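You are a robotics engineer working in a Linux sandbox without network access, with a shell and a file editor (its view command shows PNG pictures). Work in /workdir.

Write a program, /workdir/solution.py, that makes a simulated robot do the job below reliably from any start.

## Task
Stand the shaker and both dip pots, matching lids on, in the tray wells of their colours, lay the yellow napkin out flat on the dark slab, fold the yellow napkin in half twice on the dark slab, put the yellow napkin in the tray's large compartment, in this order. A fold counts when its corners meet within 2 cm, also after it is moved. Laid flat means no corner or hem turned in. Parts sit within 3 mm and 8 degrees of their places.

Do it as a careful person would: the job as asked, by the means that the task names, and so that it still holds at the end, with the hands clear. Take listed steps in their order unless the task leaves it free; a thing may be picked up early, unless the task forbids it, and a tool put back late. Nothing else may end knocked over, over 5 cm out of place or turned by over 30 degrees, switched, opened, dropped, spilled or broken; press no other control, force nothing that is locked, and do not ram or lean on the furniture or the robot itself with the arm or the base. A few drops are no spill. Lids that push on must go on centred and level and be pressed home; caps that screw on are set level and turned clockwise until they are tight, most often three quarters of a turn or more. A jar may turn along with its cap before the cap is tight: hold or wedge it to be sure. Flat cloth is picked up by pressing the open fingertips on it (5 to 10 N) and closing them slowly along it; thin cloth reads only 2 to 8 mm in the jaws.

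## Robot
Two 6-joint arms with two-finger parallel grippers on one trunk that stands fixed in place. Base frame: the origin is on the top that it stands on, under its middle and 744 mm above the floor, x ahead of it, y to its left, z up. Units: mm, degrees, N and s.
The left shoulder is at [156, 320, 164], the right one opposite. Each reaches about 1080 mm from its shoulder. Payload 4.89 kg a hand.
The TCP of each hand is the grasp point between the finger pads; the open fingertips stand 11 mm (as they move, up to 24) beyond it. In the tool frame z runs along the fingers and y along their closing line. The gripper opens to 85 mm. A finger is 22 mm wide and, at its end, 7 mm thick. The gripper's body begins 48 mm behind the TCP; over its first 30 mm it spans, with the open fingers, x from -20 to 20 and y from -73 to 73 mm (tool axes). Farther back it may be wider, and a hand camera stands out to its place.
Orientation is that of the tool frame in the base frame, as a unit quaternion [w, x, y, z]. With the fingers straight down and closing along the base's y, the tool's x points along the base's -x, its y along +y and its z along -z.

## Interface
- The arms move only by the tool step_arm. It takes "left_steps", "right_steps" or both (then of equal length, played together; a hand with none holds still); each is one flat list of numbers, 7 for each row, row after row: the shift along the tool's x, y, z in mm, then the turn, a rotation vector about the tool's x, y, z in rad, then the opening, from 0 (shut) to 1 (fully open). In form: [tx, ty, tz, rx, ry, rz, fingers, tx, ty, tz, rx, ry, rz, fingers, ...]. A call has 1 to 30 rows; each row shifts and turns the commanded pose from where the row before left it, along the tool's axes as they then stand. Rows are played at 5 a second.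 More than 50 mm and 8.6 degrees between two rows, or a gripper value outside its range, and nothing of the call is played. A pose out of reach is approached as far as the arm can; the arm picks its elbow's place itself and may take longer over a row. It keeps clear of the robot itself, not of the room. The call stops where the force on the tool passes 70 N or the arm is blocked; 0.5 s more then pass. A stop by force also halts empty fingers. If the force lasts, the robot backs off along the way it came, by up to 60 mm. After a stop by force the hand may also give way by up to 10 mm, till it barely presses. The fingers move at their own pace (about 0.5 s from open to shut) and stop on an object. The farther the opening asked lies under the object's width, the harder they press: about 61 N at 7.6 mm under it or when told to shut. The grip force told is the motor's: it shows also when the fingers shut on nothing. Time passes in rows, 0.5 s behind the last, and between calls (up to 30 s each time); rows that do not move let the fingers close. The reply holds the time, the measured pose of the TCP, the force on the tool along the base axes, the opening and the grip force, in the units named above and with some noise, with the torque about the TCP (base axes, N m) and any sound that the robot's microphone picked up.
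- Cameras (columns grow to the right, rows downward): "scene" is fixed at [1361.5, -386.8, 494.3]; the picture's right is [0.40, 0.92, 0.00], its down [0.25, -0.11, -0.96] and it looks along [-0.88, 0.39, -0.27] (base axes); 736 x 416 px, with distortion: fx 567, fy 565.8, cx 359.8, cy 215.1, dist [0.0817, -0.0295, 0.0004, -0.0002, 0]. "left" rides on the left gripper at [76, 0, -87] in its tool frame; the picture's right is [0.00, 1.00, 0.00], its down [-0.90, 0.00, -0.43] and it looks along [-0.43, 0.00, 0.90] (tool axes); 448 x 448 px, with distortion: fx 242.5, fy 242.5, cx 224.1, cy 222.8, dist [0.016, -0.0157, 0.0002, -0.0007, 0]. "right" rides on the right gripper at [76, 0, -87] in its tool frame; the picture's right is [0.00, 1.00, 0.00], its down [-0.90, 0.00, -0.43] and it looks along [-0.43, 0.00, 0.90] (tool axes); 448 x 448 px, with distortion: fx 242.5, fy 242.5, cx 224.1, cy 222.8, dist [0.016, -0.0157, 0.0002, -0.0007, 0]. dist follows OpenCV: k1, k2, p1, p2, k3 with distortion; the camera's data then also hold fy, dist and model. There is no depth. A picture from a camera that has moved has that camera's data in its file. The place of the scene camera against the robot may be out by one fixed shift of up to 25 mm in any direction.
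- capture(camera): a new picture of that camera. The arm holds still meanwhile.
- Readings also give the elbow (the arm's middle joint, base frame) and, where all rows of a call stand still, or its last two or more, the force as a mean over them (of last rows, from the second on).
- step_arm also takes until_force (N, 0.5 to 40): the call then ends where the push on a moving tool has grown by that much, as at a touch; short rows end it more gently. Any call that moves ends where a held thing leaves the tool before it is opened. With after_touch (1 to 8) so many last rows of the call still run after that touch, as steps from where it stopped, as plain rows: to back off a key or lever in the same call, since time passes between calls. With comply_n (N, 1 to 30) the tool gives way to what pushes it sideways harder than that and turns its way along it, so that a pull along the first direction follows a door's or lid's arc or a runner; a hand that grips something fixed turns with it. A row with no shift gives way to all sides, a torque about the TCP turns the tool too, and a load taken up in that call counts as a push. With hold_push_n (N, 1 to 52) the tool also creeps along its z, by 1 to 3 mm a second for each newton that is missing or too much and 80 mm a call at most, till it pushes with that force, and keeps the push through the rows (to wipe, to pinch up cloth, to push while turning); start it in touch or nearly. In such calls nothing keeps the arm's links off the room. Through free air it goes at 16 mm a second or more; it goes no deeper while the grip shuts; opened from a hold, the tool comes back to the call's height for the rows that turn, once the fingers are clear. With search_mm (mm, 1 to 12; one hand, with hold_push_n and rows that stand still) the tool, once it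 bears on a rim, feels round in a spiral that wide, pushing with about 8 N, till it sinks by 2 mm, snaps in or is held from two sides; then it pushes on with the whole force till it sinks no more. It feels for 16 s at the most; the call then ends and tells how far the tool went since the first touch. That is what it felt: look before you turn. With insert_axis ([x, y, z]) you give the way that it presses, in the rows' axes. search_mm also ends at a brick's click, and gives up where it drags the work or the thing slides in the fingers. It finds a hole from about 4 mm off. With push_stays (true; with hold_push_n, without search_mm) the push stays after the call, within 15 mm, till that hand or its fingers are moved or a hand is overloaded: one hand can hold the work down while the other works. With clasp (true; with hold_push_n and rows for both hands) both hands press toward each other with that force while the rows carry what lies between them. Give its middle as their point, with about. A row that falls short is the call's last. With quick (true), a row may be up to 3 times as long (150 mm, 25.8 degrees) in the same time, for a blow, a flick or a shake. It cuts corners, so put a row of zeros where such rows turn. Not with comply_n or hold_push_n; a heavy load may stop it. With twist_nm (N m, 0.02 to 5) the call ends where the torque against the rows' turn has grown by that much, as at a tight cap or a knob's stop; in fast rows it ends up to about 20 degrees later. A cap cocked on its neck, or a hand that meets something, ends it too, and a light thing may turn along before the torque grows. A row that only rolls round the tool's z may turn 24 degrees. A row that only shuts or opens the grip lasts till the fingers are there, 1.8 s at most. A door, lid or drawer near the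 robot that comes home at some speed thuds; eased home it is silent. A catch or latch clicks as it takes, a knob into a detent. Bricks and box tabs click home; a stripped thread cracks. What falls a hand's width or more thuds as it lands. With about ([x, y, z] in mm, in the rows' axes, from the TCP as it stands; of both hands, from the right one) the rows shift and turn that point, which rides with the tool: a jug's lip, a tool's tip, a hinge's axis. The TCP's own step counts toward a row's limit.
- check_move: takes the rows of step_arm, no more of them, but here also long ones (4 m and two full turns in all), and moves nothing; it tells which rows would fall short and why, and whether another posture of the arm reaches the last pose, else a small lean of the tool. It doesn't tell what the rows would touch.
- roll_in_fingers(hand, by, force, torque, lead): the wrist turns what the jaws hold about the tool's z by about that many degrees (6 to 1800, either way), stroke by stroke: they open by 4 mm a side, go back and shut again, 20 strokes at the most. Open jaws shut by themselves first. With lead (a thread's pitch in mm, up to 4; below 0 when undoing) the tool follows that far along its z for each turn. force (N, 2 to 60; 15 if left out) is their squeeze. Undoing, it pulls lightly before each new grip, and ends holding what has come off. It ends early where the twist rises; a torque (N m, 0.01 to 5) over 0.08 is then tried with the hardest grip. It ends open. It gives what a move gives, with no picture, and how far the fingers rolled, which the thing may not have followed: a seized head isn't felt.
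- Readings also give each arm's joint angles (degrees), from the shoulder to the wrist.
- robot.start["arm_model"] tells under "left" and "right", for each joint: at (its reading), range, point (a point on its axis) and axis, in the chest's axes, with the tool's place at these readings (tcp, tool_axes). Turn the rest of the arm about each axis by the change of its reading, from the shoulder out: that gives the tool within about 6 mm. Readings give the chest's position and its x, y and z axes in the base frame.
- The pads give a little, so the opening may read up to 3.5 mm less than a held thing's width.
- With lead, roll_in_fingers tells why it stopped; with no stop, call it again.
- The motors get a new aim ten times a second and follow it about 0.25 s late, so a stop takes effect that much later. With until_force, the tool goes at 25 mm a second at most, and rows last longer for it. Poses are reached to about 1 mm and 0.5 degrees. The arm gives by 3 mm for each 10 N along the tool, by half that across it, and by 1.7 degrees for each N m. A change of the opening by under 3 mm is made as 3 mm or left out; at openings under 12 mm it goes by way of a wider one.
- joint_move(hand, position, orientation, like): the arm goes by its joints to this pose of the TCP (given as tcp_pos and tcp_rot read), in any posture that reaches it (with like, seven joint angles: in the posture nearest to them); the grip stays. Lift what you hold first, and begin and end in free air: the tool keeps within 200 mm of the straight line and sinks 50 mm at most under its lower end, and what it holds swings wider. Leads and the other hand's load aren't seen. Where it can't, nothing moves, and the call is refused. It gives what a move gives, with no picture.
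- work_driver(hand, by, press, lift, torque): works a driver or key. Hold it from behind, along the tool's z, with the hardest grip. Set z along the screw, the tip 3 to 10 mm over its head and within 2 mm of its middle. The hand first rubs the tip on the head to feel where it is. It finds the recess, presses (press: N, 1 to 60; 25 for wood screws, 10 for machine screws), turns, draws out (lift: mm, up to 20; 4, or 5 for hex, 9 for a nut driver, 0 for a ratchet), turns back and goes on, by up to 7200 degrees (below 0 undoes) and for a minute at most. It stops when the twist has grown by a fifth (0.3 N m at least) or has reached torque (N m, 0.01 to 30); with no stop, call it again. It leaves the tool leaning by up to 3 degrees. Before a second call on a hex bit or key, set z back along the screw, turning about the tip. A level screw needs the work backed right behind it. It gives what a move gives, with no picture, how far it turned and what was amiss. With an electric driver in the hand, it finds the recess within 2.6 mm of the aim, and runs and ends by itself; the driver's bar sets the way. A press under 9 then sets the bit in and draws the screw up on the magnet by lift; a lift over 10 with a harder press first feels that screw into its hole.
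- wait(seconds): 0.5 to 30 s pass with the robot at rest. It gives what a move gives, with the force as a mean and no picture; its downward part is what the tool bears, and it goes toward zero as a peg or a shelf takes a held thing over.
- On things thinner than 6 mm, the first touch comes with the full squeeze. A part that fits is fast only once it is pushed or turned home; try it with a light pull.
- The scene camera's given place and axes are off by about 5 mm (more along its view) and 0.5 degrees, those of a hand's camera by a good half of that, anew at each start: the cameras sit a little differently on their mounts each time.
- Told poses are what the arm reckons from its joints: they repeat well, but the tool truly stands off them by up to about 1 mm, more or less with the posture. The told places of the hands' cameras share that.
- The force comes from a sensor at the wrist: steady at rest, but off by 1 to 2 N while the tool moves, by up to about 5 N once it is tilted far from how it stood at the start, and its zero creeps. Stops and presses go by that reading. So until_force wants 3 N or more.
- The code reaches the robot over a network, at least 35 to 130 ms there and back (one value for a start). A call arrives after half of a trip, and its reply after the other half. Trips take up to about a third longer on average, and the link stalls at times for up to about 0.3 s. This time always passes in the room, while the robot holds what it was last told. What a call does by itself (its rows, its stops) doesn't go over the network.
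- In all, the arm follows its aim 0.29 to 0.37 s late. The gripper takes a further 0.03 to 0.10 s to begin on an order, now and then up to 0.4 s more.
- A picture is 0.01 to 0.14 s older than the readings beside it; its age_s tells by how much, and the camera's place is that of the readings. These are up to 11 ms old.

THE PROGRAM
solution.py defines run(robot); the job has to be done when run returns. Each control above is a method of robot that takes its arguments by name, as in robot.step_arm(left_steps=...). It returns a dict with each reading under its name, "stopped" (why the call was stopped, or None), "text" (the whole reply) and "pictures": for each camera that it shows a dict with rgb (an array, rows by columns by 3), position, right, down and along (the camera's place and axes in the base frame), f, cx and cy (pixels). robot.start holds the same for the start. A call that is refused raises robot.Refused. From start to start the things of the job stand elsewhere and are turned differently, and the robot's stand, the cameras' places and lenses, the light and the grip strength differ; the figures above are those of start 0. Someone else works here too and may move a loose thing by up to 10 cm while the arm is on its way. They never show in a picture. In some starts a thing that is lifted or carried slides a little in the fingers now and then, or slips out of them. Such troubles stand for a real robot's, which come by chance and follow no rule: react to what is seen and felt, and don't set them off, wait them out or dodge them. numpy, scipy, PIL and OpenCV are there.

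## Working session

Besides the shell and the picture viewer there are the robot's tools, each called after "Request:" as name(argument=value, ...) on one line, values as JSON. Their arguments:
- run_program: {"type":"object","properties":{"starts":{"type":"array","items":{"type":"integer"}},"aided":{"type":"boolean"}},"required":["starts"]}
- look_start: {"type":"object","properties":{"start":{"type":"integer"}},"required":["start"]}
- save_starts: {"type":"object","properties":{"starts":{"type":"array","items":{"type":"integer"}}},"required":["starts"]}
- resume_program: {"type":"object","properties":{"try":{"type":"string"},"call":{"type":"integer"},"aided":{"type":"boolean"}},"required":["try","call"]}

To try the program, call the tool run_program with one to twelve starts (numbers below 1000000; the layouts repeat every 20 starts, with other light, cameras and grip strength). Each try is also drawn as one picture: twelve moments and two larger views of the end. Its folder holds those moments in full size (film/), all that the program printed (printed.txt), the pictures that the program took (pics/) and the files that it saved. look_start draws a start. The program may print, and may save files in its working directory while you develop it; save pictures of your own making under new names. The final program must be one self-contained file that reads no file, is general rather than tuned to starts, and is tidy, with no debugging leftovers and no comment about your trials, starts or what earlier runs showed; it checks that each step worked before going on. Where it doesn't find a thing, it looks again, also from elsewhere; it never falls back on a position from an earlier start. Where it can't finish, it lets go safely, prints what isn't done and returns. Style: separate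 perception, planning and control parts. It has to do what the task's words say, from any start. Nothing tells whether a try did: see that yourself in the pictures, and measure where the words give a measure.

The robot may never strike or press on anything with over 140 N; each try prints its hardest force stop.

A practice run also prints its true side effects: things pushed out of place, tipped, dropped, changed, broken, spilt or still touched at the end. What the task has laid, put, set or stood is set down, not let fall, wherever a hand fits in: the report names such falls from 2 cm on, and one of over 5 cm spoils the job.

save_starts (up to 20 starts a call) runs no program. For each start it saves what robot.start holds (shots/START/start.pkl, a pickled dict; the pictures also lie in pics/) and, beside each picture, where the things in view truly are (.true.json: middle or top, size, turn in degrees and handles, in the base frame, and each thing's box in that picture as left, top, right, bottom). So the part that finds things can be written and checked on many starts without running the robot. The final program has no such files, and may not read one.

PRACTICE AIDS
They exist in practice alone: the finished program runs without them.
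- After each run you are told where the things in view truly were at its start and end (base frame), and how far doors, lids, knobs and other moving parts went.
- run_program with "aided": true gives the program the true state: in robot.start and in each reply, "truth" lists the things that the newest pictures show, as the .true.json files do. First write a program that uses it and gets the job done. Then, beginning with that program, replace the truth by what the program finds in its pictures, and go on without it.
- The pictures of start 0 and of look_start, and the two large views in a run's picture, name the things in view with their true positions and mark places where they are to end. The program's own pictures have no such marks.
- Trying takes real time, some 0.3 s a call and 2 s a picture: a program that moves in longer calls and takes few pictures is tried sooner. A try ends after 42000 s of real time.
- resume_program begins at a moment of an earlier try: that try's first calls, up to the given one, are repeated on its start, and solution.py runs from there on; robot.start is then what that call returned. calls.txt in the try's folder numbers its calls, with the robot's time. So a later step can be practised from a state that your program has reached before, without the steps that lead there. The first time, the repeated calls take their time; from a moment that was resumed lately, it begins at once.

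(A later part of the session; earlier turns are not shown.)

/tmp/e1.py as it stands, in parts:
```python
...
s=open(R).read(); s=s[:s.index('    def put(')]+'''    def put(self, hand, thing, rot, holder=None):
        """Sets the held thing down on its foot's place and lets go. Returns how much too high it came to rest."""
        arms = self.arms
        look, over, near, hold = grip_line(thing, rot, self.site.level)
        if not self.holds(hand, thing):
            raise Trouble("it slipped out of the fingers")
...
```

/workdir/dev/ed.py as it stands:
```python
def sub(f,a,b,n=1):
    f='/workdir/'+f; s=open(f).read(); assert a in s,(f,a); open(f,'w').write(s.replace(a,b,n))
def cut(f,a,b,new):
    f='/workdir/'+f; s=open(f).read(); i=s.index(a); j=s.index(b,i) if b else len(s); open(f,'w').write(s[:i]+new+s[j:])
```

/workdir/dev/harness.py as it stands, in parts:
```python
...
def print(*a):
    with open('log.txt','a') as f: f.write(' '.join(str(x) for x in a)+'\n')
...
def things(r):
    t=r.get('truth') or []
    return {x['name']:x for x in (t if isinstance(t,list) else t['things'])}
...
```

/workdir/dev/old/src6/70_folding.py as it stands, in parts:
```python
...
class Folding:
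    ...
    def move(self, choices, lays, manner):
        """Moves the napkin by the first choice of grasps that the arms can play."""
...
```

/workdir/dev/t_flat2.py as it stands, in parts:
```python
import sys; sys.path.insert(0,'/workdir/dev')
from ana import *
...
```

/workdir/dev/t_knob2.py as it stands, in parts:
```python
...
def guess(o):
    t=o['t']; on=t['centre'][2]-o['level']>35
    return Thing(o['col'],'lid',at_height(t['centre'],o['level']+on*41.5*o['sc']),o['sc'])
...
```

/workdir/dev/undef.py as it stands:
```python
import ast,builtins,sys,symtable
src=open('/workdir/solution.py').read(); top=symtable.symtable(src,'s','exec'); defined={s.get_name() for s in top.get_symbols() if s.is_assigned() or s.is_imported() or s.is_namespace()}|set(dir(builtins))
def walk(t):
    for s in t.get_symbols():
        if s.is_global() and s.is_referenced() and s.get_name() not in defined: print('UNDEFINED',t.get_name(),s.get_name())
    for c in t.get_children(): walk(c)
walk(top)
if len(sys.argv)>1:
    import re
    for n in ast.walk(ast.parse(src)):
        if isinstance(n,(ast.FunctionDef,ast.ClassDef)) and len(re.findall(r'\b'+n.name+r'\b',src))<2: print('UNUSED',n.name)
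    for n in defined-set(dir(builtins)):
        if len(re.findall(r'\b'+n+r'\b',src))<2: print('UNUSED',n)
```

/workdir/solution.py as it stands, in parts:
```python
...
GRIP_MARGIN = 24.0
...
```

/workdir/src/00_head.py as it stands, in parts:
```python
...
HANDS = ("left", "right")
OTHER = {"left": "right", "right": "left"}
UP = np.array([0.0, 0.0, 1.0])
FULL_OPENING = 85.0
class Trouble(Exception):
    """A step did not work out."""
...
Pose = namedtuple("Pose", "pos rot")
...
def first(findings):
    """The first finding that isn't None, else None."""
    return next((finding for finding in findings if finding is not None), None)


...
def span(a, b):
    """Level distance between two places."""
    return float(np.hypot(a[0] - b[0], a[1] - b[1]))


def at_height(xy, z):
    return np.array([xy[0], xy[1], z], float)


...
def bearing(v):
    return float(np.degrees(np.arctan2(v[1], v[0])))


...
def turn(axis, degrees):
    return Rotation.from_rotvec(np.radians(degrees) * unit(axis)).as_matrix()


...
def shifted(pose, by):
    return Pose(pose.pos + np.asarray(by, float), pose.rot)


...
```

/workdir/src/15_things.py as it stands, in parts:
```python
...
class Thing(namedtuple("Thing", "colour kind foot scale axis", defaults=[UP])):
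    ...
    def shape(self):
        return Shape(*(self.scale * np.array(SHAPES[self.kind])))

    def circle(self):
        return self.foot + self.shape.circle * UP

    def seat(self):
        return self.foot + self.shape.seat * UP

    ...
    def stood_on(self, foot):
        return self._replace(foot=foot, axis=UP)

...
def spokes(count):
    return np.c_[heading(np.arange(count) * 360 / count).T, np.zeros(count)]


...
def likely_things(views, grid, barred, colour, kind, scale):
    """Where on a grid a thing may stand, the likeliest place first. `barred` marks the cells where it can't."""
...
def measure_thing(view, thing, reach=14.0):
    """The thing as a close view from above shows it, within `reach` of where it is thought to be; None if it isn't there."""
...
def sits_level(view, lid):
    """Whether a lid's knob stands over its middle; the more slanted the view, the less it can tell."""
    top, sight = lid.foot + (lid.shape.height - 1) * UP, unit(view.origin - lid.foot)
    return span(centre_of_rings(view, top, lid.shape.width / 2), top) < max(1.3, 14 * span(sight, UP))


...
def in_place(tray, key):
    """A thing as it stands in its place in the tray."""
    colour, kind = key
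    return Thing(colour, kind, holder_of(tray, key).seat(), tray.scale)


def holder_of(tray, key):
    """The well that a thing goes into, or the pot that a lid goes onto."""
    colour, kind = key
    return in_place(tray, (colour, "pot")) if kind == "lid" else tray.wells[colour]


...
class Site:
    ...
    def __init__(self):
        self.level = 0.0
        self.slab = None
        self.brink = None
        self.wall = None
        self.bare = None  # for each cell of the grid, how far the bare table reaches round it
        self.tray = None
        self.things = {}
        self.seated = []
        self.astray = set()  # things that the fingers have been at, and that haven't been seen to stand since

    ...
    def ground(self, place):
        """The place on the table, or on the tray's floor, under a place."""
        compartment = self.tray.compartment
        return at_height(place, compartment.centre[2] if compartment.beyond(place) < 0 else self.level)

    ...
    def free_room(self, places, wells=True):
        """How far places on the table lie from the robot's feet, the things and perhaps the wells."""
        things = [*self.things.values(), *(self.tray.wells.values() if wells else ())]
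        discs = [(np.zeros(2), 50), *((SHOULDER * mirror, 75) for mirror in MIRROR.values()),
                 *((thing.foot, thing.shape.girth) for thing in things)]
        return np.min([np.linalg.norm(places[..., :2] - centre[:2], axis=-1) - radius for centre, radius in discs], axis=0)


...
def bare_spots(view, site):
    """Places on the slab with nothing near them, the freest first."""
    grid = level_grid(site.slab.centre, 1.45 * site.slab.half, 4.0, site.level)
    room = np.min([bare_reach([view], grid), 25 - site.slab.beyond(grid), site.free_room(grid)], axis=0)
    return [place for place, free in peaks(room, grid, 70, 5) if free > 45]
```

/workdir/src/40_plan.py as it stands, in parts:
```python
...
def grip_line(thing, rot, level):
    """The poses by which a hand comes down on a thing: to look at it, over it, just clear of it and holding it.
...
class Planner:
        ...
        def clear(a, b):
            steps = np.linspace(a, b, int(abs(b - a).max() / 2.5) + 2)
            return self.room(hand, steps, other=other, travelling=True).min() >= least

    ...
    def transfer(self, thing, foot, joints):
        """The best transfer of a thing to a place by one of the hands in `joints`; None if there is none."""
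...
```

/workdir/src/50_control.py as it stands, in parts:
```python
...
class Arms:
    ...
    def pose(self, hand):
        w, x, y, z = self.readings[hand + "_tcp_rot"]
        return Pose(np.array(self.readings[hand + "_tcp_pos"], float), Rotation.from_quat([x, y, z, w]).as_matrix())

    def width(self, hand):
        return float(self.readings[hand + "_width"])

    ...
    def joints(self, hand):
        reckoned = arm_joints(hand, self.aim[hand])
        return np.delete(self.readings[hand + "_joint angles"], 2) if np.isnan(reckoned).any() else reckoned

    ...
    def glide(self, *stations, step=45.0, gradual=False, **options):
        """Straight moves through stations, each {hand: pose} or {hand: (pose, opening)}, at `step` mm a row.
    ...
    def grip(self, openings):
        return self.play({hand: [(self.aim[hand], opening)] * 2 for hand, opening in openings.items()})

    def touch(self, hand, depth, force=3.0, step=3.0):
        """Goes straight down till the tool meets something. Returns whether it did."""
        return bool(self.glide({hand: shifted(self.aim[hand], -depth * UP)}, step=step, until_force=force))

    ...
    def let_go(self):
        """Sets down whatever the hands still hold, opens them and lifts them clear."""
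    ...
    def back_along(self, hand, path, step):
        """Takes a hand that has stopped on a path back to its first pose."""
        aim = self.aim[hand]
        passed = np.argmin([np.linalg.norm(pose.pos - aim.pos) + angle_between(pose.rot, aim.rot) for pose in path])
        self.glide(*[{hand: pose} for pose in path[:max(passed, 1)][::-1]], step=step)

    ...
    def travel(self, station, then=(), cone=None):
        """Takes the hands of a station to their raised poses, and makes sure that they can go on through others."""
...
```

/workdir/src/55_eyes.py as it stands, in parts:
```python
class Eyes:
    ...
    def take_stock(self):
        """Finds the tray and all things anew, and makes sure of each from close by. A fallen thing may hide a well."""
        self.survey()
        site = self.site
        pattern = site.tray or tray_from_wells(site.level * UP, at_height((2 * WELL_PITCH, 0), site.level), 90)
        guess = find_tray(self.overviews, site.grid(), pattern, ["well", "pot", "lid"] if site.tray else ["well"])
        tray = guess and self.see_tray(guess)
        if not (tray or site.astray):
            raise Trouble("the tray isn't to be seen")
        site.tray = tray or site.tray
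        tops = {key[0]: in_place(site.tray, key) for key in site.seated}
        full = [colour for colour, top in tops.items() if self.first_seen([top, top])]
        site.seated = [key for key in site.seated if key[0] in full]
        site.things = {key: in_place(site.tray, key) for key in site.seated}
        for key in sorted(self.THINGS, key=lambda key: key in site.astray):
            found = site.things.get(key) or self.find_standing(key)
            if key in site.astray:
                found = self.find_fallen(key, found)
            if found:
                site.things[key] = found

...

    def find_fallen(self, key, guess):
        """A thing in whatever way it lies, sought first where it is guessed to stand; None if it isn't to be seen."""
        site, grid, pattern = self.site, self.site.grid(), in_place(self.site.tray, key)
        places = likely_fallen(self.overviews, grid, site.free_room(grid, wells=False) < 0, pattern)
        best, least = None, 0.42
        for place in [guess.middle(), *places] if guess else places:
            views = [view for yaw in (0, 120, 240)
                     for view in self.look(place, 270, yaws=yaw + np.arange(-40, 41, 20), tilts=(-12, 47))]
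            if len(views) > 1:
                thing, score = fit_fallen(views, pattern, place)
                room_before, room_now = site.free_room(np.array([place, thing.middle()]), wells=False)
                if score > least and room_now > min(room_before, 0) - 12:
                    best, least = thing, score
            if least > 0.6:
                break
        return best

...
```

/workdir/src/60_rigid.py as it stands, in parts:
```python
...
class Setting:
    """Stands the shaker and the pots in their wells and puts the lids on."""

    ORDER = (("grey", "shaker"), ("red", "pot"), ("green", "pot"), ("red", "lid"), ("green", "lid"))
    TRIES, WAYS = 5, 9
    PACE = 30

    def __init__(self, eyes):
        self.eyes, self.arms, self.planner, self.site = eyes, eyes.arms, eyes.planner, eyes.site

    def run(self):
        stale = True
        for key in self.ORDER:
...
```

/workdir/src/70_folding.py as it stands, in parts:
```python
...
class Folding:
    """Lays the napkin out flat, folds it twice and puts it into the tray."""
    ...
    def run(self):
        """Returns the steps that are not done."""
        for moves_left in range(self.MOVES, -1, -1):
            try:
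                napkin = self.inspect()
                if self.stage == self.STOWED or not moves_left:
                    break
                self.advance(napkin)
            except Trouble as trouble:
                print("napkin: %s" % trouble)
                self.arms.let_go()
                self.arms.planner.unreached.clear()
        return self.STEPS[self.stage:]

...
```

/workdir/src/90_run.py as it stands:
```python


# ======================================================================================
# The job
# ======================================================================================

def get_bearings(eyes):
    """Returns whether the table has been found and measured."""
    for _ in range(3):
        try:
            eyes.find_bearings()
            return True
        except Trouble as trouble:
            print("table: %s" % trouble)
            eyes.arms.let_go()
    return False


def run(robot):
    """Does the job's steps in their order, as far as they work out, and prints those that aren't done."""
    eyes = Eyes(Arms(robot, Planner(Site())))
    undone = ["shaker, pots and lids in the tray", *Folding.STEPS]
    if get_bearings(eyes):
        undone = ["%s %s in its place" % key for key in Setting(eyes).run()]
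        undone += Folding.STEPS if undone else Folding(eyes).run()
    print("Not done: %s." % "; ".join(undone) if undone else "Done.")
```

```bash
cd /workdir && python3 - <<'E'
import sys; sys.path.insert(0,'/workdir/dev')
from ed import *
f='src/55_eyes.py'
cut(f,'            found = site.things.get(key) or','    def find_fallen','''            found = site.things.get(key) or self.find(key)
            if found:
                site.things[key] = found

    def first_seen(self, guesses):
        return first(measure_thing(view, guess) for guess in guesses for view in self.look(guess.circle(), 270))

    def find(self, key):
        """A thing as it stands or, if it has gone astray, as it lies; None if it isn't to be seen."""
        site, grid = self.site, self.site.grid()
        guesses = likely_things(self.overviews, grid, site.free_room(grid) < 20, *key, site.tray.scale)
        standing = self.first_seen([guess.stood_on(site.ground(guess.foot)) for guess in guesses] + [in_place(site.tray, key)])
        found = self.find_fallen(key, standing) or standing if key in site.astray else standing
        if standing and np.linalg.norm(found.foot - standing.foot) < 5:
            site.astray.discard(key)
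            return standing
        site.astray.add(key)
        return found

''')
sub('src/15_things.py',"# things that the fingers have been at, and that haven't been seen to stand since","# things that may have fallen: they haven't been seen to stand since they were last sought or gripped")
f='src/60_rigid.py'
cut(f,'    TRIES, WAYS',None,'''    TRIES, WAYS = 9, 9
    PACE = 20

    def __init__(self, eyes):
        self.eyes, self.arms, self.planner, self.site = eyes, eyes.arms, eyes.planner, eyes.site

    def run(self):
        """Brings one thing after the other home; after any trouble it takes stock again. Returns whether all are home."""
        for _ in range(self.TRIES):
            try:
                self.eyes.take_stock()
                for key in self.undone():
                    self.bring(key)
                    self.site.seated.append(key)
                return True
            except Trouble as trouble:
                print("Trouble: %s." % trouble)
                self.arms.let_go()
                self.planner.unreached.clear()
        return False

    def undone(self):
        return [key for key in self.ORDER if key not in self.site.seated]

    def bring(self, key):
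        """Takes a thing to its place by the first way that the arms can go. One that fell or sits askew is stood up first."""
        if key not in self.site.things:
            raise Trouble("the %s %s isn't to be seen" % key)
        holder = holder_of(self.site.tray, key)
        for _ in range(self.WAYS):
            thing = self.site.things[key]
            askew = key in self.site.astray or span(thing.foot, holder.foot) < 2 * holder.shape.girth
            plan = None if askew else self.plan(thing, holder.seat())
            try:
                if plan is None:
                    self.pass_over(thing, holder.seat())
                elif self.carry(thing, holder.seat(), *plan, holder):
                    return
            except NoWay:
                continue
        raise Trouble("the %s %s doesn't come home" % key)

    def plan(self, thing, foot):
        return self.planner.transfer(thing, foot, {hand: self.arms.joints(hand) for hand in HANDS})

    def pass_over(self, thing, goal):
        """Stands a thing on a bare part of the slab, where it can be gripped anew."""
        for view in self.eyes.look(self.site.slab.centre, 480):
            for spot in bare_spots(view, self.site):
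                plan = self.plan(thing, spot)
                if plan and self.plan(thing.stood_on(spot), goal):
                    return self.carry(thing, spot, *plan)
        raise Trouble("no arm reaches both the %s %s and its place" % thing.key)

    def carry(self, thing, foot, hand, way, holder=None):
        """Takes a thing to a place, or into its holder there. Returns whether it is seen and felt to sit right."""
        if holder:
            self.hover(hand, thing.stood_on(foot), way[-1:])
            foot = self.measure([self.eyes.view(hand)], holder).seat()
        thing = self.take(hand, thing, way)
        try:
            self.arms.move(*[{hand: pose} for pose in way], step=self.PACE)
            proud = self.put(hand, thing.stood_on(foot), way[-1].rot, holder)
        except Trouble:
            if self.holds(hand, thing):
                self.arms.back_along(hand, way, self.PACE)
                self.put(hand, thing, way[0].rot)
            raise
        thing = thing.stood_on(foot)
        views = self.eyes.look(thing.circle(), 250, hands=(hand, OTHER[hand]))
        thing = self.site.things[thing.key] = self.measure(views, thing)
        self.site.astray.discard(thing.key)
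        print("put", thing.key, hand, round(np.degrees(np.arcsin(way[0].rot[2, 0]))), round(proud, 1), round(span(thing.foot, foot), 1), thing.kind == "lid" and sits_level(*views, thing))  # DEBUG
        return span(thing.foot, foot) < (6.5 if proud < 2 else 4) and (thing.kind != "lid" or sits_level(*views, thing))

    def hover(self, hand, thing, way):
        """Brings a hand to look at a thing, from where it can come down on it and go on along a way."""
        look, *descent = grip_line(thing, way[0].rot, self.site.level)
        self.arms.travel({hand: look}, [{hand: pose} for pose in descent + way[::len(way) // 26 + 1]])

    @staticmethod
    def measure(views, thing):
        seen = first(measure_thing(view, thing) for view in views)
        if seen is None:
            raise Trouble("the %s %s isn't where it should be" % thing.key)
        return seen

    def holds(self, hand, thing):
        return abs(self.arms.width(hand) - thing.shape.width) < 5.5

    def take(self, hand, thing, way):
        """Grips a thing and lifts it; one that stands is looked at once more first. Returns it as it was found."""
        arms = self.arms
        self.hover(hand, thing, way)
        if thing.key not in self.site.astray:
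            thing = self.measure([self.eyes.view(hand)], thing)
        look, over, near, hold = grip_line(thing, way[0].rot, self.site.level)
        wide = min(thing.shape.width + GRIP_MARGIN, FULL_OPENING)
        arms.move({hand: (over, wide)}, {hand: near}, step=30)
        self.site.astray.add(thing.key)
        if arms.glide({hand: hold}, step=5, until_force=6):
            arms.glide({hand: shifted(arms.aim[hand], 3 * UP)})
        deep_enough = arms.aim[hand].pos[2] - hold.pos[2] < 0.17 * thing.shape.height
        if deep_enough:
            arms.grip({hand: thing.shape.width - 10})
        if not (deep_enough and self.holds(hand, thing)):
            arms.grip({hand: wide})
            arms.move({hand: near}, {hand: over}, {hand: look})
            raise Trouble("the fingers didn't get round the %s %s" % thing.key)
        arms.move({hand: near}, step=13)
        return thing

    def put(self, hand, thing, rot, holder=None):
        """Sets the held thing down on its foot's place and lets go. Returns how much too high it came to rest."""
        arms = self.arms
        look, over, near, hold = grip_line(thing, rot, self.site.level)
        if not self.holds(hand, thing):
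            raise Trouble("the %s %s slipped out of the fingers" % thing.key)
        arms.move({hand: near})
        proud = self.lower(hand, hold)
        if holder and not -5 < proud < 0.4 * thing.shape.height:
            raise Trouble("the %s %s doesn't meet its seat" % thing.key)
        if holder and proud > 2:
            proud = self.feel_in(hand, hold, proud)
        arms.grip({hand: thing.shape.width + 16})
        arms.move({hand: shifted(arms.aim[hand], 26 * UP)}, {hand: over}, *[{hand: (look, FULL_OPENING)}] * 3, step=30)
        return proud

    def feel_in(self, hand, hold, proud):
        """Tries the places round a pose for one where the thing sinks in. With none, it has only slid in the fingers."""
        for aside in (*2.4 * spokes(6)[[0, 3, 1, 4, 2, 5]] @ turn(UP, bearing(hold.rot[:, 1]) + 90).T, 0):
            now = self.lower(hand, shifted(hold, aside))
            print("nudge", round(proud, 1), round(now, 1))  # DEBUG
            if now < proud - 2:
                break
        return now

    def lower(self, hand, hold):
        """Brings a hand over a pose, and down till it bears on something. Returns how far above the pose that is."""
        arms, raised = self.arms, shifted(self.arms.aim[hand], 2 * UP)
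        arms.glide({hand: raised}, {hand: Pose(at_height(hold.pos, raised.pos[2]), hold.rot)})
        arms.touch(hand, raised.pos[2] - hold.pos[2] + 9, step=1.5)
        return arms.pose(hand).pos[2] - hold.pos[2]
''')
f='src/90_run.py'
sub(f,'print("table: %s" % trouble)','print("Trouble: %s." % trouble)')
sub('src/70_folding.py','print("napkin: %s" % trouble)','print("Trouble: %s." % trouble)')
cut(f,'    undone = ["shaker','    print("Not done','''    setting = Setting(eyes)
    unfolded = Folding(eyes).run() if get_bearings(eyes) and setting.run() else Folding.STEPS
    undone = [*("%s %s in its place" % key for key in setting.undone()), *unfolded]
''')
E
cat dev/mk.sh dev/mt.sh dev/fin.sh dev/m_rigid.py dev/rg.sh; grep -n -i 'left the tool' runs/03[6-9]_*/log.txt | grep -v ' w[0-9]\.' | cut -c1-220 | head
```

```text
#!/bin/bash
# usage: dev/mk.sh files...   builds solution.py from src (all but 90_run) + harness + files
cd /workdir; cat $(ls src/*.py | grep -v 90_) dev/harness.py "$@" > solution.py; python3 -m py_compile solution.py
python3 dev/undef.py
#!/bin/bash
cd /workdir; rm -rf /tmp/mock/000_start3; dev/mk.sh "$@"; MOCK=1 python3 dev/mock.py 3 runs/021_start303/cap001.pk | tail -4; grep -E "TROUBLE|Error|line " /tmp/mock/000_start3/log.txt | tail -4 | cut -c1-200; wc -l /tmp/mock/000_start3/rec.jsonl
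#!/bin/bash
cd /workdir; cat src/*.py > solution.py; python3 -m py_compile solution.py; python3 dev/undef.py x; wc solution.py
def main(robot):
    global measure_thing, bare_spots
    eyes=prepare(robot); site=eyes.site; T=robot.truth
    for h in HANDS: print('pics',len(list(eyes._slab_pictures(h,site.slab))))
    for n,k in {'pepper shaker':('grey','shaker'),'salsa pot':('red','pot'),'guacamole pot':('green','pot'),'salsa pot lid':('red','lid'),'guacamole pot lid':('green','lid')}.items(): site.things[k]=Thing(*k,at_height(T[n]['centre'],site.level),site.tray.scale)
    eyes.take_stock=lambda:None; Setting.holds=lambda *a:True; bare_spots=lambda v,s:[s.slab.centre+s.slab.axes()@[120,-120,0]]
    def measure_thing(v,t): print('ob',round(np.degrees(np.arccos(unit(v.origin-t.circle())[2])))); return t
    low=Setting.lower; Setting.lower=lambda s,*a:low(s,*a)*0+5
    print('left',Dropping(eyes).run())
grep -E "^(${2:-RIGID|grey|red|green|napkin|put|nudge|CAL})" /workdir/runs/$1_*/log.txt | sed "s/.*_start//; s/.log.txt//; s/put ('\(...\)[a-z]*', '\(.\)[a-z]*') \(.\)[a-z]* /\1\2 \3/; s/ False//; s/ True/ T/; s/nudge/n/" | cut -c1-130 | awk -F: '{if($1!=p){printf "\n%s:",$1;p=$1}; $1=""; printf "%s |",$0}' | cut -c1-${3:-900}; echo
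runs/037_start1920/log.txt:379:  #360 t747.0 step L [453.9, 150.7, 67.8] F[-0.8, 0.0, -0.1] w63.9 g0 stopped in row 4 (left hand): the held thing left the tool; the commanded pose is now the measured one 
runs/037_start1920/log.txt:421:  #396 t814.4 step L [449.4, 142.3, 63.3] F[-0.6, 0.0, 0.1] w64.4 g0 stopped in row 4 (left hand): the held thing left the tool; the commanded pose is now the measured one 
runs/037_start1920/log.txt:465:  #434 t889.8 step L [391.0, 47.4, 57.3] F[-0.5, -0.1, 0.0] w64.4 g0 stopped in row 4 (left hand): the held thing left the tool; the commanded pose is now the measured one 
runs/037_start1920/log.txt:511:  #474 t969.0 step L [306.1, -91.6, 63.4] F[-1.0, -0.1, 0.4] w64.4 g0 stopped in row 4 (left hand): the held thing left the tool; the commanded pose is now the measured one 
runs/037_start1920/log.txt:556:  #513 t1047.5 step L [454.7, 149.9, 56.8] F[-1.1, -0.3, 0.1] w63.9 g0 stopped in row 4 (left hand): the held thing left the tool; the commanded pose is now the measured one 
runs/037_start1996/log.txt:392:  #365 t727.4 step L [452.2, -41.2, 57.6] F[-0.6, 1.1, -1.4] w64.3 g0 stopped in row 4 (left hand): the held thing left the tool; the commanded pose is now the measured one 
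runs/037_start2039/log.txt:160:green lid: a move stopped in row 17 (right hand): the held thing left the tool; the commanded pose is now the measured one
runs/037_start2085/log.txt:357:  #337 t674.0 step R [470.6, -186.4, 55.5] F[-0.1, -0.6, -1.0] w64.4 g0 stopped in row 4 (right hand): the held thing left the tool; the commanded pose is now the measured one 
runs/037_start2135/log.txt:332:  #311 t662.2 step L [467.3, 185.8, 57.4] F[0.1, 0.4, 0.0] w64.4 g0 stopped in row 4 (left hand): the held thing left the tool; the commanded pose is now the measured one 
runs/037_start2135/log.txt:377:  #350 t743.4 step L [502.0, -122.9, 54.5] F[-0.1, 0.5, 0.0] w64.1 g0 stopped in row 4 (left hand): the held thing left the tool; the commanded pose is now the measured one 
```

```bash
cd /workdir; ls; ls src dev; wc -l src/*; cat dev/mt.sh dev/mk.sh dev/fin.sh dev/rg.sh
```

```text
__pycache__
dev
pics
runs
shots
solution.py
src
start0
dev:
a.png
an10.py
an11.py
an12.py
an13.py
an14.py
an15.py
an16.py
an17.py
an18.py
an19.py
an2.py
an20.py
an3.py
an4.py
an5.py
an6.py
an7.py
an8.py
an9.py
ana.py
b.png
base.py
cal.pk
cl.py
clog.sh
data.py
drop.py
e1.py
e10.py
e11.py
e12.py
e13.py
e2.py
e20.py
e21.py
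e22.py
e3.py
e30.py
e31.py
e32.py
e33.py
e34.py
e35.py
e36.py
e37.py
e38.py
e39.py
e4.py
e40.py
e41.py
e42.py
e43.py
e44.py
e45.py
e46.py
e5.py
e6.py
e7.py
e_mock.py
ed.py
fin.sh
harness.py
hg.py
kin.py
lay.py
lids.pk
log.sh
lying.py
m0.png
m1.png
m_rigid.py
mk.sh
mock.py
mont.py
mt.sh
naps.py
naps2.py
old
outl.py
outl2.py
p1.py
pole.py
raw.py
rg.sh
st_meas.py
sum.sh
summ.py
t_cal.py
t_cal2.py
t_col.py
t_drape.py
t_edge.py
t_f2.py
t_f3.py
t_flat.py
t_flat2.py
t_flat3.py
t_knob.py
t_knob2.py
t_knob3.py
t_map.py
t_meas.py
t_meas2.py
t_mid.py
t_nap.py
t_plan.py
t_stray.py
t_stray2.py
t_stray3.py
t_things.py
t_tray.py
t_tu2.py
t_turn.py
t_why.py
t_x.py
td.sh
undef.py
w.py
wr.py
wrists.py
x.py
y.py
z.py

src:
00_head.py
10_view.py
15_things.py
17_strays.py
20_napkin.py
30_kin.py
40_plan.py
45_drape.py
50_control.py
52_draping.py
55_eyes.py
60_rigid.py
70_folding.py
90_run.py
   150 src/00_head.py
   178 src/10_view.py
   302 src/15_things.py
    75 src/17_strays.py
   126 src/20_napkin.py
    95 src/30_kin.py
   193 src/40_plan.py
   424 src/45_drape.py
   202 src/50_control.py
   129 src/52_draping.py
   150 src/55_eyes.py
   153 src/60_rigid.py
   129 src/70_folding.py
    25 src/90_run.py
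  2331 total
#!/bin/bash
cd /workdir; rm -rf /tmp/mock/000_start3; dev/mk.sh "$@"; MOCK=1 python3 dev/mock.py 3 runs/021_start303/cap001.pk | tail -4; grep -E "TROUBLE|Error|line " /tmp/mock/000_start3/log.txt | tail -4 | cut -c1-200; wc -l /tmp/mock/000_start3/rec.jsonl
#!/bin/bash
# usage: dev/mk.sh files...   builds solution.py from src (all but 90_run) + harness + files
cd /workdir; cat $(ls src/*.py | grep -v 90_) dev/harness.py "$@" > solution.py; python3 -m py_compile solution.py
python3 dev/undef.py
#!/bin/bash
cd /workdir; cat src/*.py > solution.py; python3 -m py_compile solution.py; python3 dev/undef.py x; wc solution.py
grep -E "^(${2:-RIGID|grey|red|green|napkin|put|nudge|CAL})" /workdir/runs/$1_*/log.txt | sed "s/.*_start//; s/.log.txt//; s/put ('\(...\)[a-z]*', '\(.\)[a-z]*') \(.\)[a-z]* /\1\2 \3/; s/ False//; s/ True/ T/; s/nudge/n/" | cut -c1-130 | awk -F: '{if($1!=p){printf "\n%s:",$1;p=$1}; $1=""; printf "%s |",$0}' | cut -c1-${3:-900}; echo
```

```bash
cd /workdir; cat dev/drop.py dev/e46.py dev/e45.py dev/m_rigid.py dev/w.py
```

```text
NM={('grey','shaker'):'pepper shaker',('red','pot'):'salsa pot',('green','pot'):'guacamole pot',('red','lid'):'salsa pot lid',('green','lid'):'guacamole pot lid'}
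class Dropping(Setting):
    TRIES=2; ON_TRAY=.75; HIGH=0
    def __init__(s,eyes):
        Setting.__init__(s,eyes); s.dropped=set(); s.rng=np.random.default_rng(startno()); move=s.arms.move; stock=eyes.take_stock; s.way=None
        def mv(*st,**k):
            way,s.way=s.way,None
            if way is None: return move(*st,**k)
            h=next(iter(st[0])); on=[i for i,p in enumerate(way) if s.site.on_tray(p.pos)]; i=s.rng.choice(on if on and s.rng.random()<s.ON_TRAY else range(1,len(way)))
            p=shifted(between(way[i-1],way[i],s.rng.random()),s.HIGH*UP); move(*st[:i-1],{h:p},{h:(shifted(p,.7*(way[i].pos-way[i-1].pos)),s.arms.width(h)+8)},**k); raise Trouble('let fall')
        def st():
            stock(); T=s.arms.robot.truth
            for k in s.dropped-set(s.site.seated):
                t=T[NM[k]]; f=s.site.things.get(k); c=s.site.tray.compartment
                print('DROP',*k,'cap',s.arms.robot.npic,'tilt',t['tilt'],'z',round(t['centre'][2]-s.site.level-SHAPES[k[1]].height*s.site.tray.scale/2),'at',np.round((t['centre']-c.centre)@c.axes())[:2],'found',f and round(span(f.foot,t['centre']),1))
        s.arms.move=mv; eyes.take_stock=st
    def take(s,hand,thing,way):
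        t=Setting.take(s,hand,thing,way)
        if t.key not in s.dropped: s.dropped.add(t.key); s.way=way
        return t
class F46(LabFolding):
    LOOKS=11
    def after(s,was,st,nap):
        if s.n>s.LOOKS or st>=3 or was==2 and st<2: raise Stop
def main(robot):
    k=startno()//20%12; eyes=prepare(robot)
    if not MOCK: del eyes.THINGS; eyes.take_stock()
    F=F46(eyes); ClothPlanner.LONE_COST=-60; ClothPlanner.LONE_INSET=F.var['li']=(50,72)[k%2]
    try: print('left',F.run())
    except Stop: pass
    if not MOCK: print('left',Dropping(eyes).run()); report_rigid(robot)
class D45(LabDraping):
    def secure(s,hands):
        Draping.secure(s,hands)
        if isinstance(s.move,(Stow,Flatten)): s.snap('h')
class F45(LabFolding):
    LOOKS=20
def main(robot):
    eyes=prepare(robot,True); F=F45(eyes,D45)
    try: print('left',F.run())
    except Stop: pass
def main(robot):
    global measure_thing, bare_spots
    eyes=prepare(robot); site=eyes.site; T=robot.truth
    for h in HANDS: print('pics',len(list(eyes._slab_pictures(h,site.slab))))
    for n,k in {'pepper shaker':('grey','shaker'),'salsa pot':('red','pot'),'guacamole pot':('green','pot'),'salsa pot lid':('red','lid'),'guacamole pot lid':('green','lid')}.items(): site.things[k]=Thing(*k,at_height(T[n]['centre'],site.level),site.tray.scale)
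    eyes.take_stock=lambda:None; Setting.holds=lambda *a:True; bare_spots=lambda v,s:[s.slab.centre+s.slab.axes()@[120,-120,0]]
    def measure_thing(v,t): print('ob',round(np.degrees(np.arccos(unit(v.origin-t.circle())[2])))); return t
    low=Setting.lower; Setting.lower=lambda s,*a:low(s,*a)*0+5
    print('left',Dropping(eyes).run())
import json
MOCK='MOCK' in os.environ
def record(**k):
    with open('rec.jsonl','a') as f: f.write(json.dumps(k,default=lambda a:np.round(a,1).tolist())+'\n')
def corners(robot):
    if MOCK: return np.array(robot.truth['dark slab']['top'])+[[160,-160,0],[160,160,0],[-160,160,0],[-160,-160,0.]]
    return np.array(robot.truth['yellow napkin']['own_corners'],float)
class Stop(Exception): pass
class LabDraping(Draping):
    def run(s,d,done):
        s.move=d; s.rec.update(kind=type(d).__name__,grasp=d.grasp._asdict(),lay=d.lay._asdict(),leans=d.leans,holds=d.holds,pinches=[],W=[]); r=Draping.run(s,d,done); s.rec['held']=r; return r
    def state(s): a=s.arms; return [(h[0],a.opening[h],a.width(h),a.squeeze(h)) for h in s.move.holds]
    def snap(s,name):
        a=s.arms
        for c in list(s.move.holds)[:1+(name=='r')]: a.picture(c); print('tag',a.robot.npic,'w%s%s'%(name,TAG(s.rec)))
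        s.rec['C'+name]=corners(a.robot); s.rec['P'+name]=[a.pose(h).pos+23.7*a.pose(h).rot[:,2] for h in s.move.holds]; s.rec['F'+name]=[a.force(h) for h in s.move.holds]
    def pinch(s,g,hands,press): Draping.pinch(s,g,hands,press); s.rec['pinches'].append(s.state())
    def scoop(s,m): r=Draping.scoop(s,m); s.rec['pinches'].append(s.state()); s.snap('r'); return r
    def follow(s,st,step,**k): Draping.follow(s,st,step,**k); s.rec['W'].append(s.state())
    def carry(s,m):
        r=Draping.carry(s,m)
        if r and m.grasp.lean: s.snap('d')
        return r
    def slide(s,m): r=Draping.slide(s,m); s.snap('d'); return r
def TAG(rec): return 'sh' if rec.get('kind')=='Flatten' else 'st' if rec.get('kind')=='Trail' else 's' if rec.get('kind')=='Spread' else ('sl','sm','a','b')[rec['stage']] if rec.get('kind')=='Slide' else ('s','f1','f2','in')[rec['stage']]
class LabFolding(Folding):
    LOOKS=11
    def __init__(s,eyes,D=LabDraping):
        Folding.__init__(s,eyes); s.r=eyes.arms.robot; s.draping=D(eyes.arms); s.draping.rec={'stage':0}; s.var={}; s.n=0
    def inspect(s):
        rec=s.draping.rec; tag=TAG(rec); was=s.stage
        if MOCK and s.n: s.eyes.see_napkin=lambda *a:s.fake(tag); s.eyes.check_tray=lambda:0
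        nap=Folding.inspect(s); s.n+=1; note(s.r,tag,nap); t=s.r.truth['yellow napkin']
        record(**dict(rec,tag=tag,C1=corners(s.r),Q=nap.corners(),box=nap.box(s.site.slab.yaw),area=nap.area,open=t['lies_open'],top=t['top_z']-s.site.level,pic=s.r.npic,t=s.r.last['time'],var=s.var,side=s.side,slab=s.site.slab,brink=s.site.brink,comp=s.site.tray.compartment,creases=s.creases,outline=nap.outline[::2]),judged=s.stage)
        s.after(was,s.stage,nap); s.draping.rec={'stage':s.stage,'C0':corners(s.r)}; return nap
    def fake(s,tag):
        l,w={'s':(160,140),'sh':(160,160),'sl':(160,140),'sm':(160,160),'f1':(80,160),'a':(160,80),'st':(100,120)}.get(tag,(80,80)); P=np.array([[l,-w],[l,w],[-l,w],[-l,-w],[l,-w]])@turn(UP,s.site.slab.yaw)[:2,:2].T+s.place[:2]
        return Napkin(np.vstack([np.linspace(a,b,int(span(a,b)),endpoint=False) for a,b in zip(P,P[1:])]))
    def after(s,was,st,nap):
        if s.n>s.LOOKS: raise Stop
        if st==s.var.get('reset') and not hasattr(s,'did'): s.did=1; s.stage=0
def prepare(robot,rigid=False):
    if MOCK:
        T=robot.truth; sl=T['dark slab']; S=np.array(sl['top'],float); site=Site(); site.level=S[2]; site.slab=Square(S,sl['yaw']+90,210); n=site.slab.axes()[:,1]; site.wall=(n,n@S+636); site.brink=233.
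        tr=T['bamboo tasting tray']; sc=tr['size'][1]/322; A=turn(UP,tr['yaw']); site.tray=tray_from_wells(*[at_height(tr['centre'],S[2])+A@[k*74.5,114.4,0]*sc for k in(-1,1)],-90); site.bare=99.*~site.on_tray(site.grid()); return Eyes(Arms(robot,Planner(site)))
    eyes=start_eyes(robot)
    if rigid: print('left',Setting(eyes).run()); report_rigid(robot)
    else: eyes.THINGS=(); eyes.take_stock()
    return eyes
```

```bash
cd /workdir; cat src/60_rigid.py src/90_run.py
```

```text
# ======================================================================================
# The job: shaker, pots and lids
# ======================================================================================

class Setting:
    """Stands the shaker and the pots in their wells and puts the lids on."""

    ORDER = (("grey", "shaker"), ("red", "pot"), ("green", "pot"), ("red", "lid"), ("green", "lid"))
    TRIES, WAYS = 9, 9
    PACE = 20

    def __init__(self, eyes):
        self.eyes, self.arms, self.planner, self.site = eyes, eyes.arms, eyes.planner, eyes.site

    def run(self):
        """Brings one thing after the other home; after any trouble it takes stock again. Returns whether all are home."""
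        for _ in range(self.TRIES):
            try:
                self.eyes.take_stock()
                for key in self.undone():
                    self.bring(key)
                    self.site.seated.append(key)
                return True
            except Trouble as trouble:
                print("Trouble: %s." % trouble)
                self.arms.let_go()
                self.planner.unreached.clear()
        return False

    def undone(self):
        return [key for key in self.ORDER if key not in self.site.seated]

    def bring(self, key):
        """Takes a thing to its place by the first way that the arms can go. One that fell or sits askew is stood up first."""
        if key not in self.site.things:
            raise Trouble("the %s %s isn't to be seen" % key)
        holder = holder_of(self.site.tray, key)
        for _ in range(self.WAYS):
            thing = self.site.things[key]
            askew = key in self.site.astray or span(thing.foot, holder.foot) < 2 * holder.shape.girth
            plan = None if askew else self.plan(thing, holder.seat())
            try:
                if plan is None:
                    self.pass_over(thing, holder.seat())
                elif self.carry(thing, holder.seat(), *plan, holder):
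                    return
            except NoWay:
                continue
        raise Trouble("the %s %s doesn't come home" % key)

    def plan(self, thing, foot):
        return self.planner.transfer(thing, foot, {hand: self.arms.joints(hand) for hand in HANDS})

    def pass_over(self, thing, goal):
        """Stands a thing on a bare part of the slab, where it can be gripped anew."""
        for view in self.eyes.look(self.site.slab.centre, 480):
            for spot in bare_spots(view, self.site):
                plan = self.plan(thing, spot)
                if plan and self.plan(thing.stood_on(spot), goal):
                    return self.carry(thing, spot, *plan)
        raise Trouble("no arm reaches both the %s %s and its place" % thing.key)

    def carry(self, thing, foot, hand, way, holder=None):
        """Takes a thing to a place, or into its holder there. Returns whether it is seen and felt to sit right."""
        if holder:
            self.hover(hand, thing.stood_on(foot), way[-1:])
            foot = self.measure([self.eyes.view(hand)], holder).seat()
        thing = self.take(hand, thing, way)
        try:
            self.arms.move(*[{hand: pose} for pose in way], step=self.PACE)
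            proud = self.put(hand, thing.stood_on(foot), way[-1].rot, holder)
        except Trouble:
            if self.holds(hand, thing):
                self.arms.back_along(hand, way, self.PACE)
                self.put(hand, thing, way[0].rot)
            raise
        thing = thing.stood_on(foot)
        views = self.eyes.look(thing.circle(), 250, hands=(hand, OTHER[hand]))
        thing = self.site.things[thing.key] = self.measure(views, thing)
        self.site.astray.discard(thing.key)
        print("put", thing.key, hand, round(np.degrees(np.arcsin(way[0].rot[2, 0]))), round(proud, 1), round(span(thing.foot, foot), 1), thing.kind == "lid" and sits_level(*views, thing))  # DEBUG
        return span(thing.foot, foot) < (6.5 if proud < 2 else 4) and (thing.kind != "lid" or sits_level(*views, thing))

    def hover(self, hand, thing, way):
        """Brings a hand to look at a thing, from where it can come down on it and go on along a way."""
        look, *descent = grip_line(thing, way[0].rot, self.site.level)
        self.arms.travel({hand: look}, [{hand: pose} for pose in descent + way[::len(way) // 26 + 1]])

    @staticmethod
    def measure(views, thing):
        seen = first(measure_thing(view, thing) for view in views)
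        if seen is None:
            raise Trouble("the %s %s isn't where it should be" % thing.key)
        return seen

    def holds(self, hand, thing):
        return abs(self.arms.width(hand) - thing.shape.width) < 5.5

    def take(self, hand, thing, way):
        """Grips a thing and lifts it; one that stands is looked at once more first. Returns it as it was found."""
        arms = self.arms
        self.hover(hand, thing, way)
        if thing.key not in self.site.astray:
            thing = self.measure([self.eyes.view(hand)], thing)
        look, over, near, hold = grip_line(thing, way[0].rot, self.site.level)
        wide = min(thing.shape.width + GRIP_MARGIN, FULL_OPENING)
        arms.move({hand: (over, wide)}, {hand: near}, step=30)
        self.site.astray.add(thing.key)
        if arms.glide({hand: hold}, step=5, until_force=6):
            arms.glide({hand: shifted(arms.aim[hand], 3 * UP)})
        deep_enough = arms.aim[hand].pos[2] - hold.pos[2] < 0.17 * thing.shape.height
        if deep_enough:
            arms.grip({hand: thing.shape.width - 10})
        if not (deep_enough and self.holds(hand, thing)):
            arms.grip({hand: wide})
            arms.move({hand: near}, {hand: over}, {hand: look})
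            raise Trouble("the fingers didn't get round the %s %s" % thing.key)
        arms.move({hand: near}, step=13)
        return thing

    def put(self, hand, thing, rot, holder=None):
        """Sets the held thing down on its foot's place and lets go. Returns how much too high it came to rest."""
        arms = self.arms
        look, over, near, hold = grip_line(thing, rot, self.site.level)
        if not self.holds(hand, thing):
            raise Trouble("the %s %s slipped out of the fingers" % thing.key)
        arms.move({hand: near})
        proud = self.lower(hand, hold)
        if holder and not -5 < proud < 0.4 * thing.shape.height:
            raise Trouble("the %s %s doesn't meet its seat" % thing.key)
        if holder and proud > 2:
            proud = self.feel_in(hand, hold, proud)
        arms.grip({hand: thing.shape.width + 16})
        arms.move({hand: shifted(arms.aim[hand], 26 * UP)}, {hand: over}, *[{hand: (look, FULL_OPENING)}] * 3, step=30)
        return proud

    def feel_in(self, hand, hold, proud):
        """Tries the places round a pose for one where the thing sinks in. With none, it has only slid in the fingers."""
        for aside in (*2.4 * spokes(6)[[0, 3, 1, 4, 2, 5]] @ turn(UP, bearing(hold.rot[:, 1]) + 90).T, 0):
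            now = self.lower(hand, shifted(hold, aside))
            print("nudge", round(proud, 1), round(now, 1))  # DEBUG
            if now < proud - 2:
                break
        return now

    def lower(self, hand, hold):
        """Brings a hand over a pose, and down till it bears on something. Returns how far above the pose that is."""
        arms, raised = self.arms, shifted(self.arms.aim[hand], 2 * UP)
        arms.glide({hand: raised}, {hand: Pose(at_height(hold.pos, raised.pos[2]), hold.rot)})
        arms.touch(hand, raised.pos[2] - hold.pos[2] + 9, step=1.5)
        return arms.pose(hand).pos[2] - hold.pos[2]


# ======================================================================================
# The job
# ======================================================================================

def get_bearings(eyes):
    """Returns whether the table has been found and measured."""
    for _ in range(3):
        try:
            eyes.find_bearings()
            return True
        except Trouble as trouble:
            print("Trouble: %s." % trouble)
            eyes.arms.let_go()
    return False


def run(robot):
    """Does the job's steps in their order, as far as they work out, and prints those that aren't done."""
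    eyes = Eyes(Arms(robot, Planner(Site())))
    setting = Setting(eyes)
    unfolded = Folding(eyes).run() if get_bearings(eyes) and setting.run() else Folding.STEPS
    undone = [*("%s %s in its place" % key for key in setting.undone()), *unfolded]
    print("Not done: %s." % "; ".join(undone) if undone else "Done.")
```

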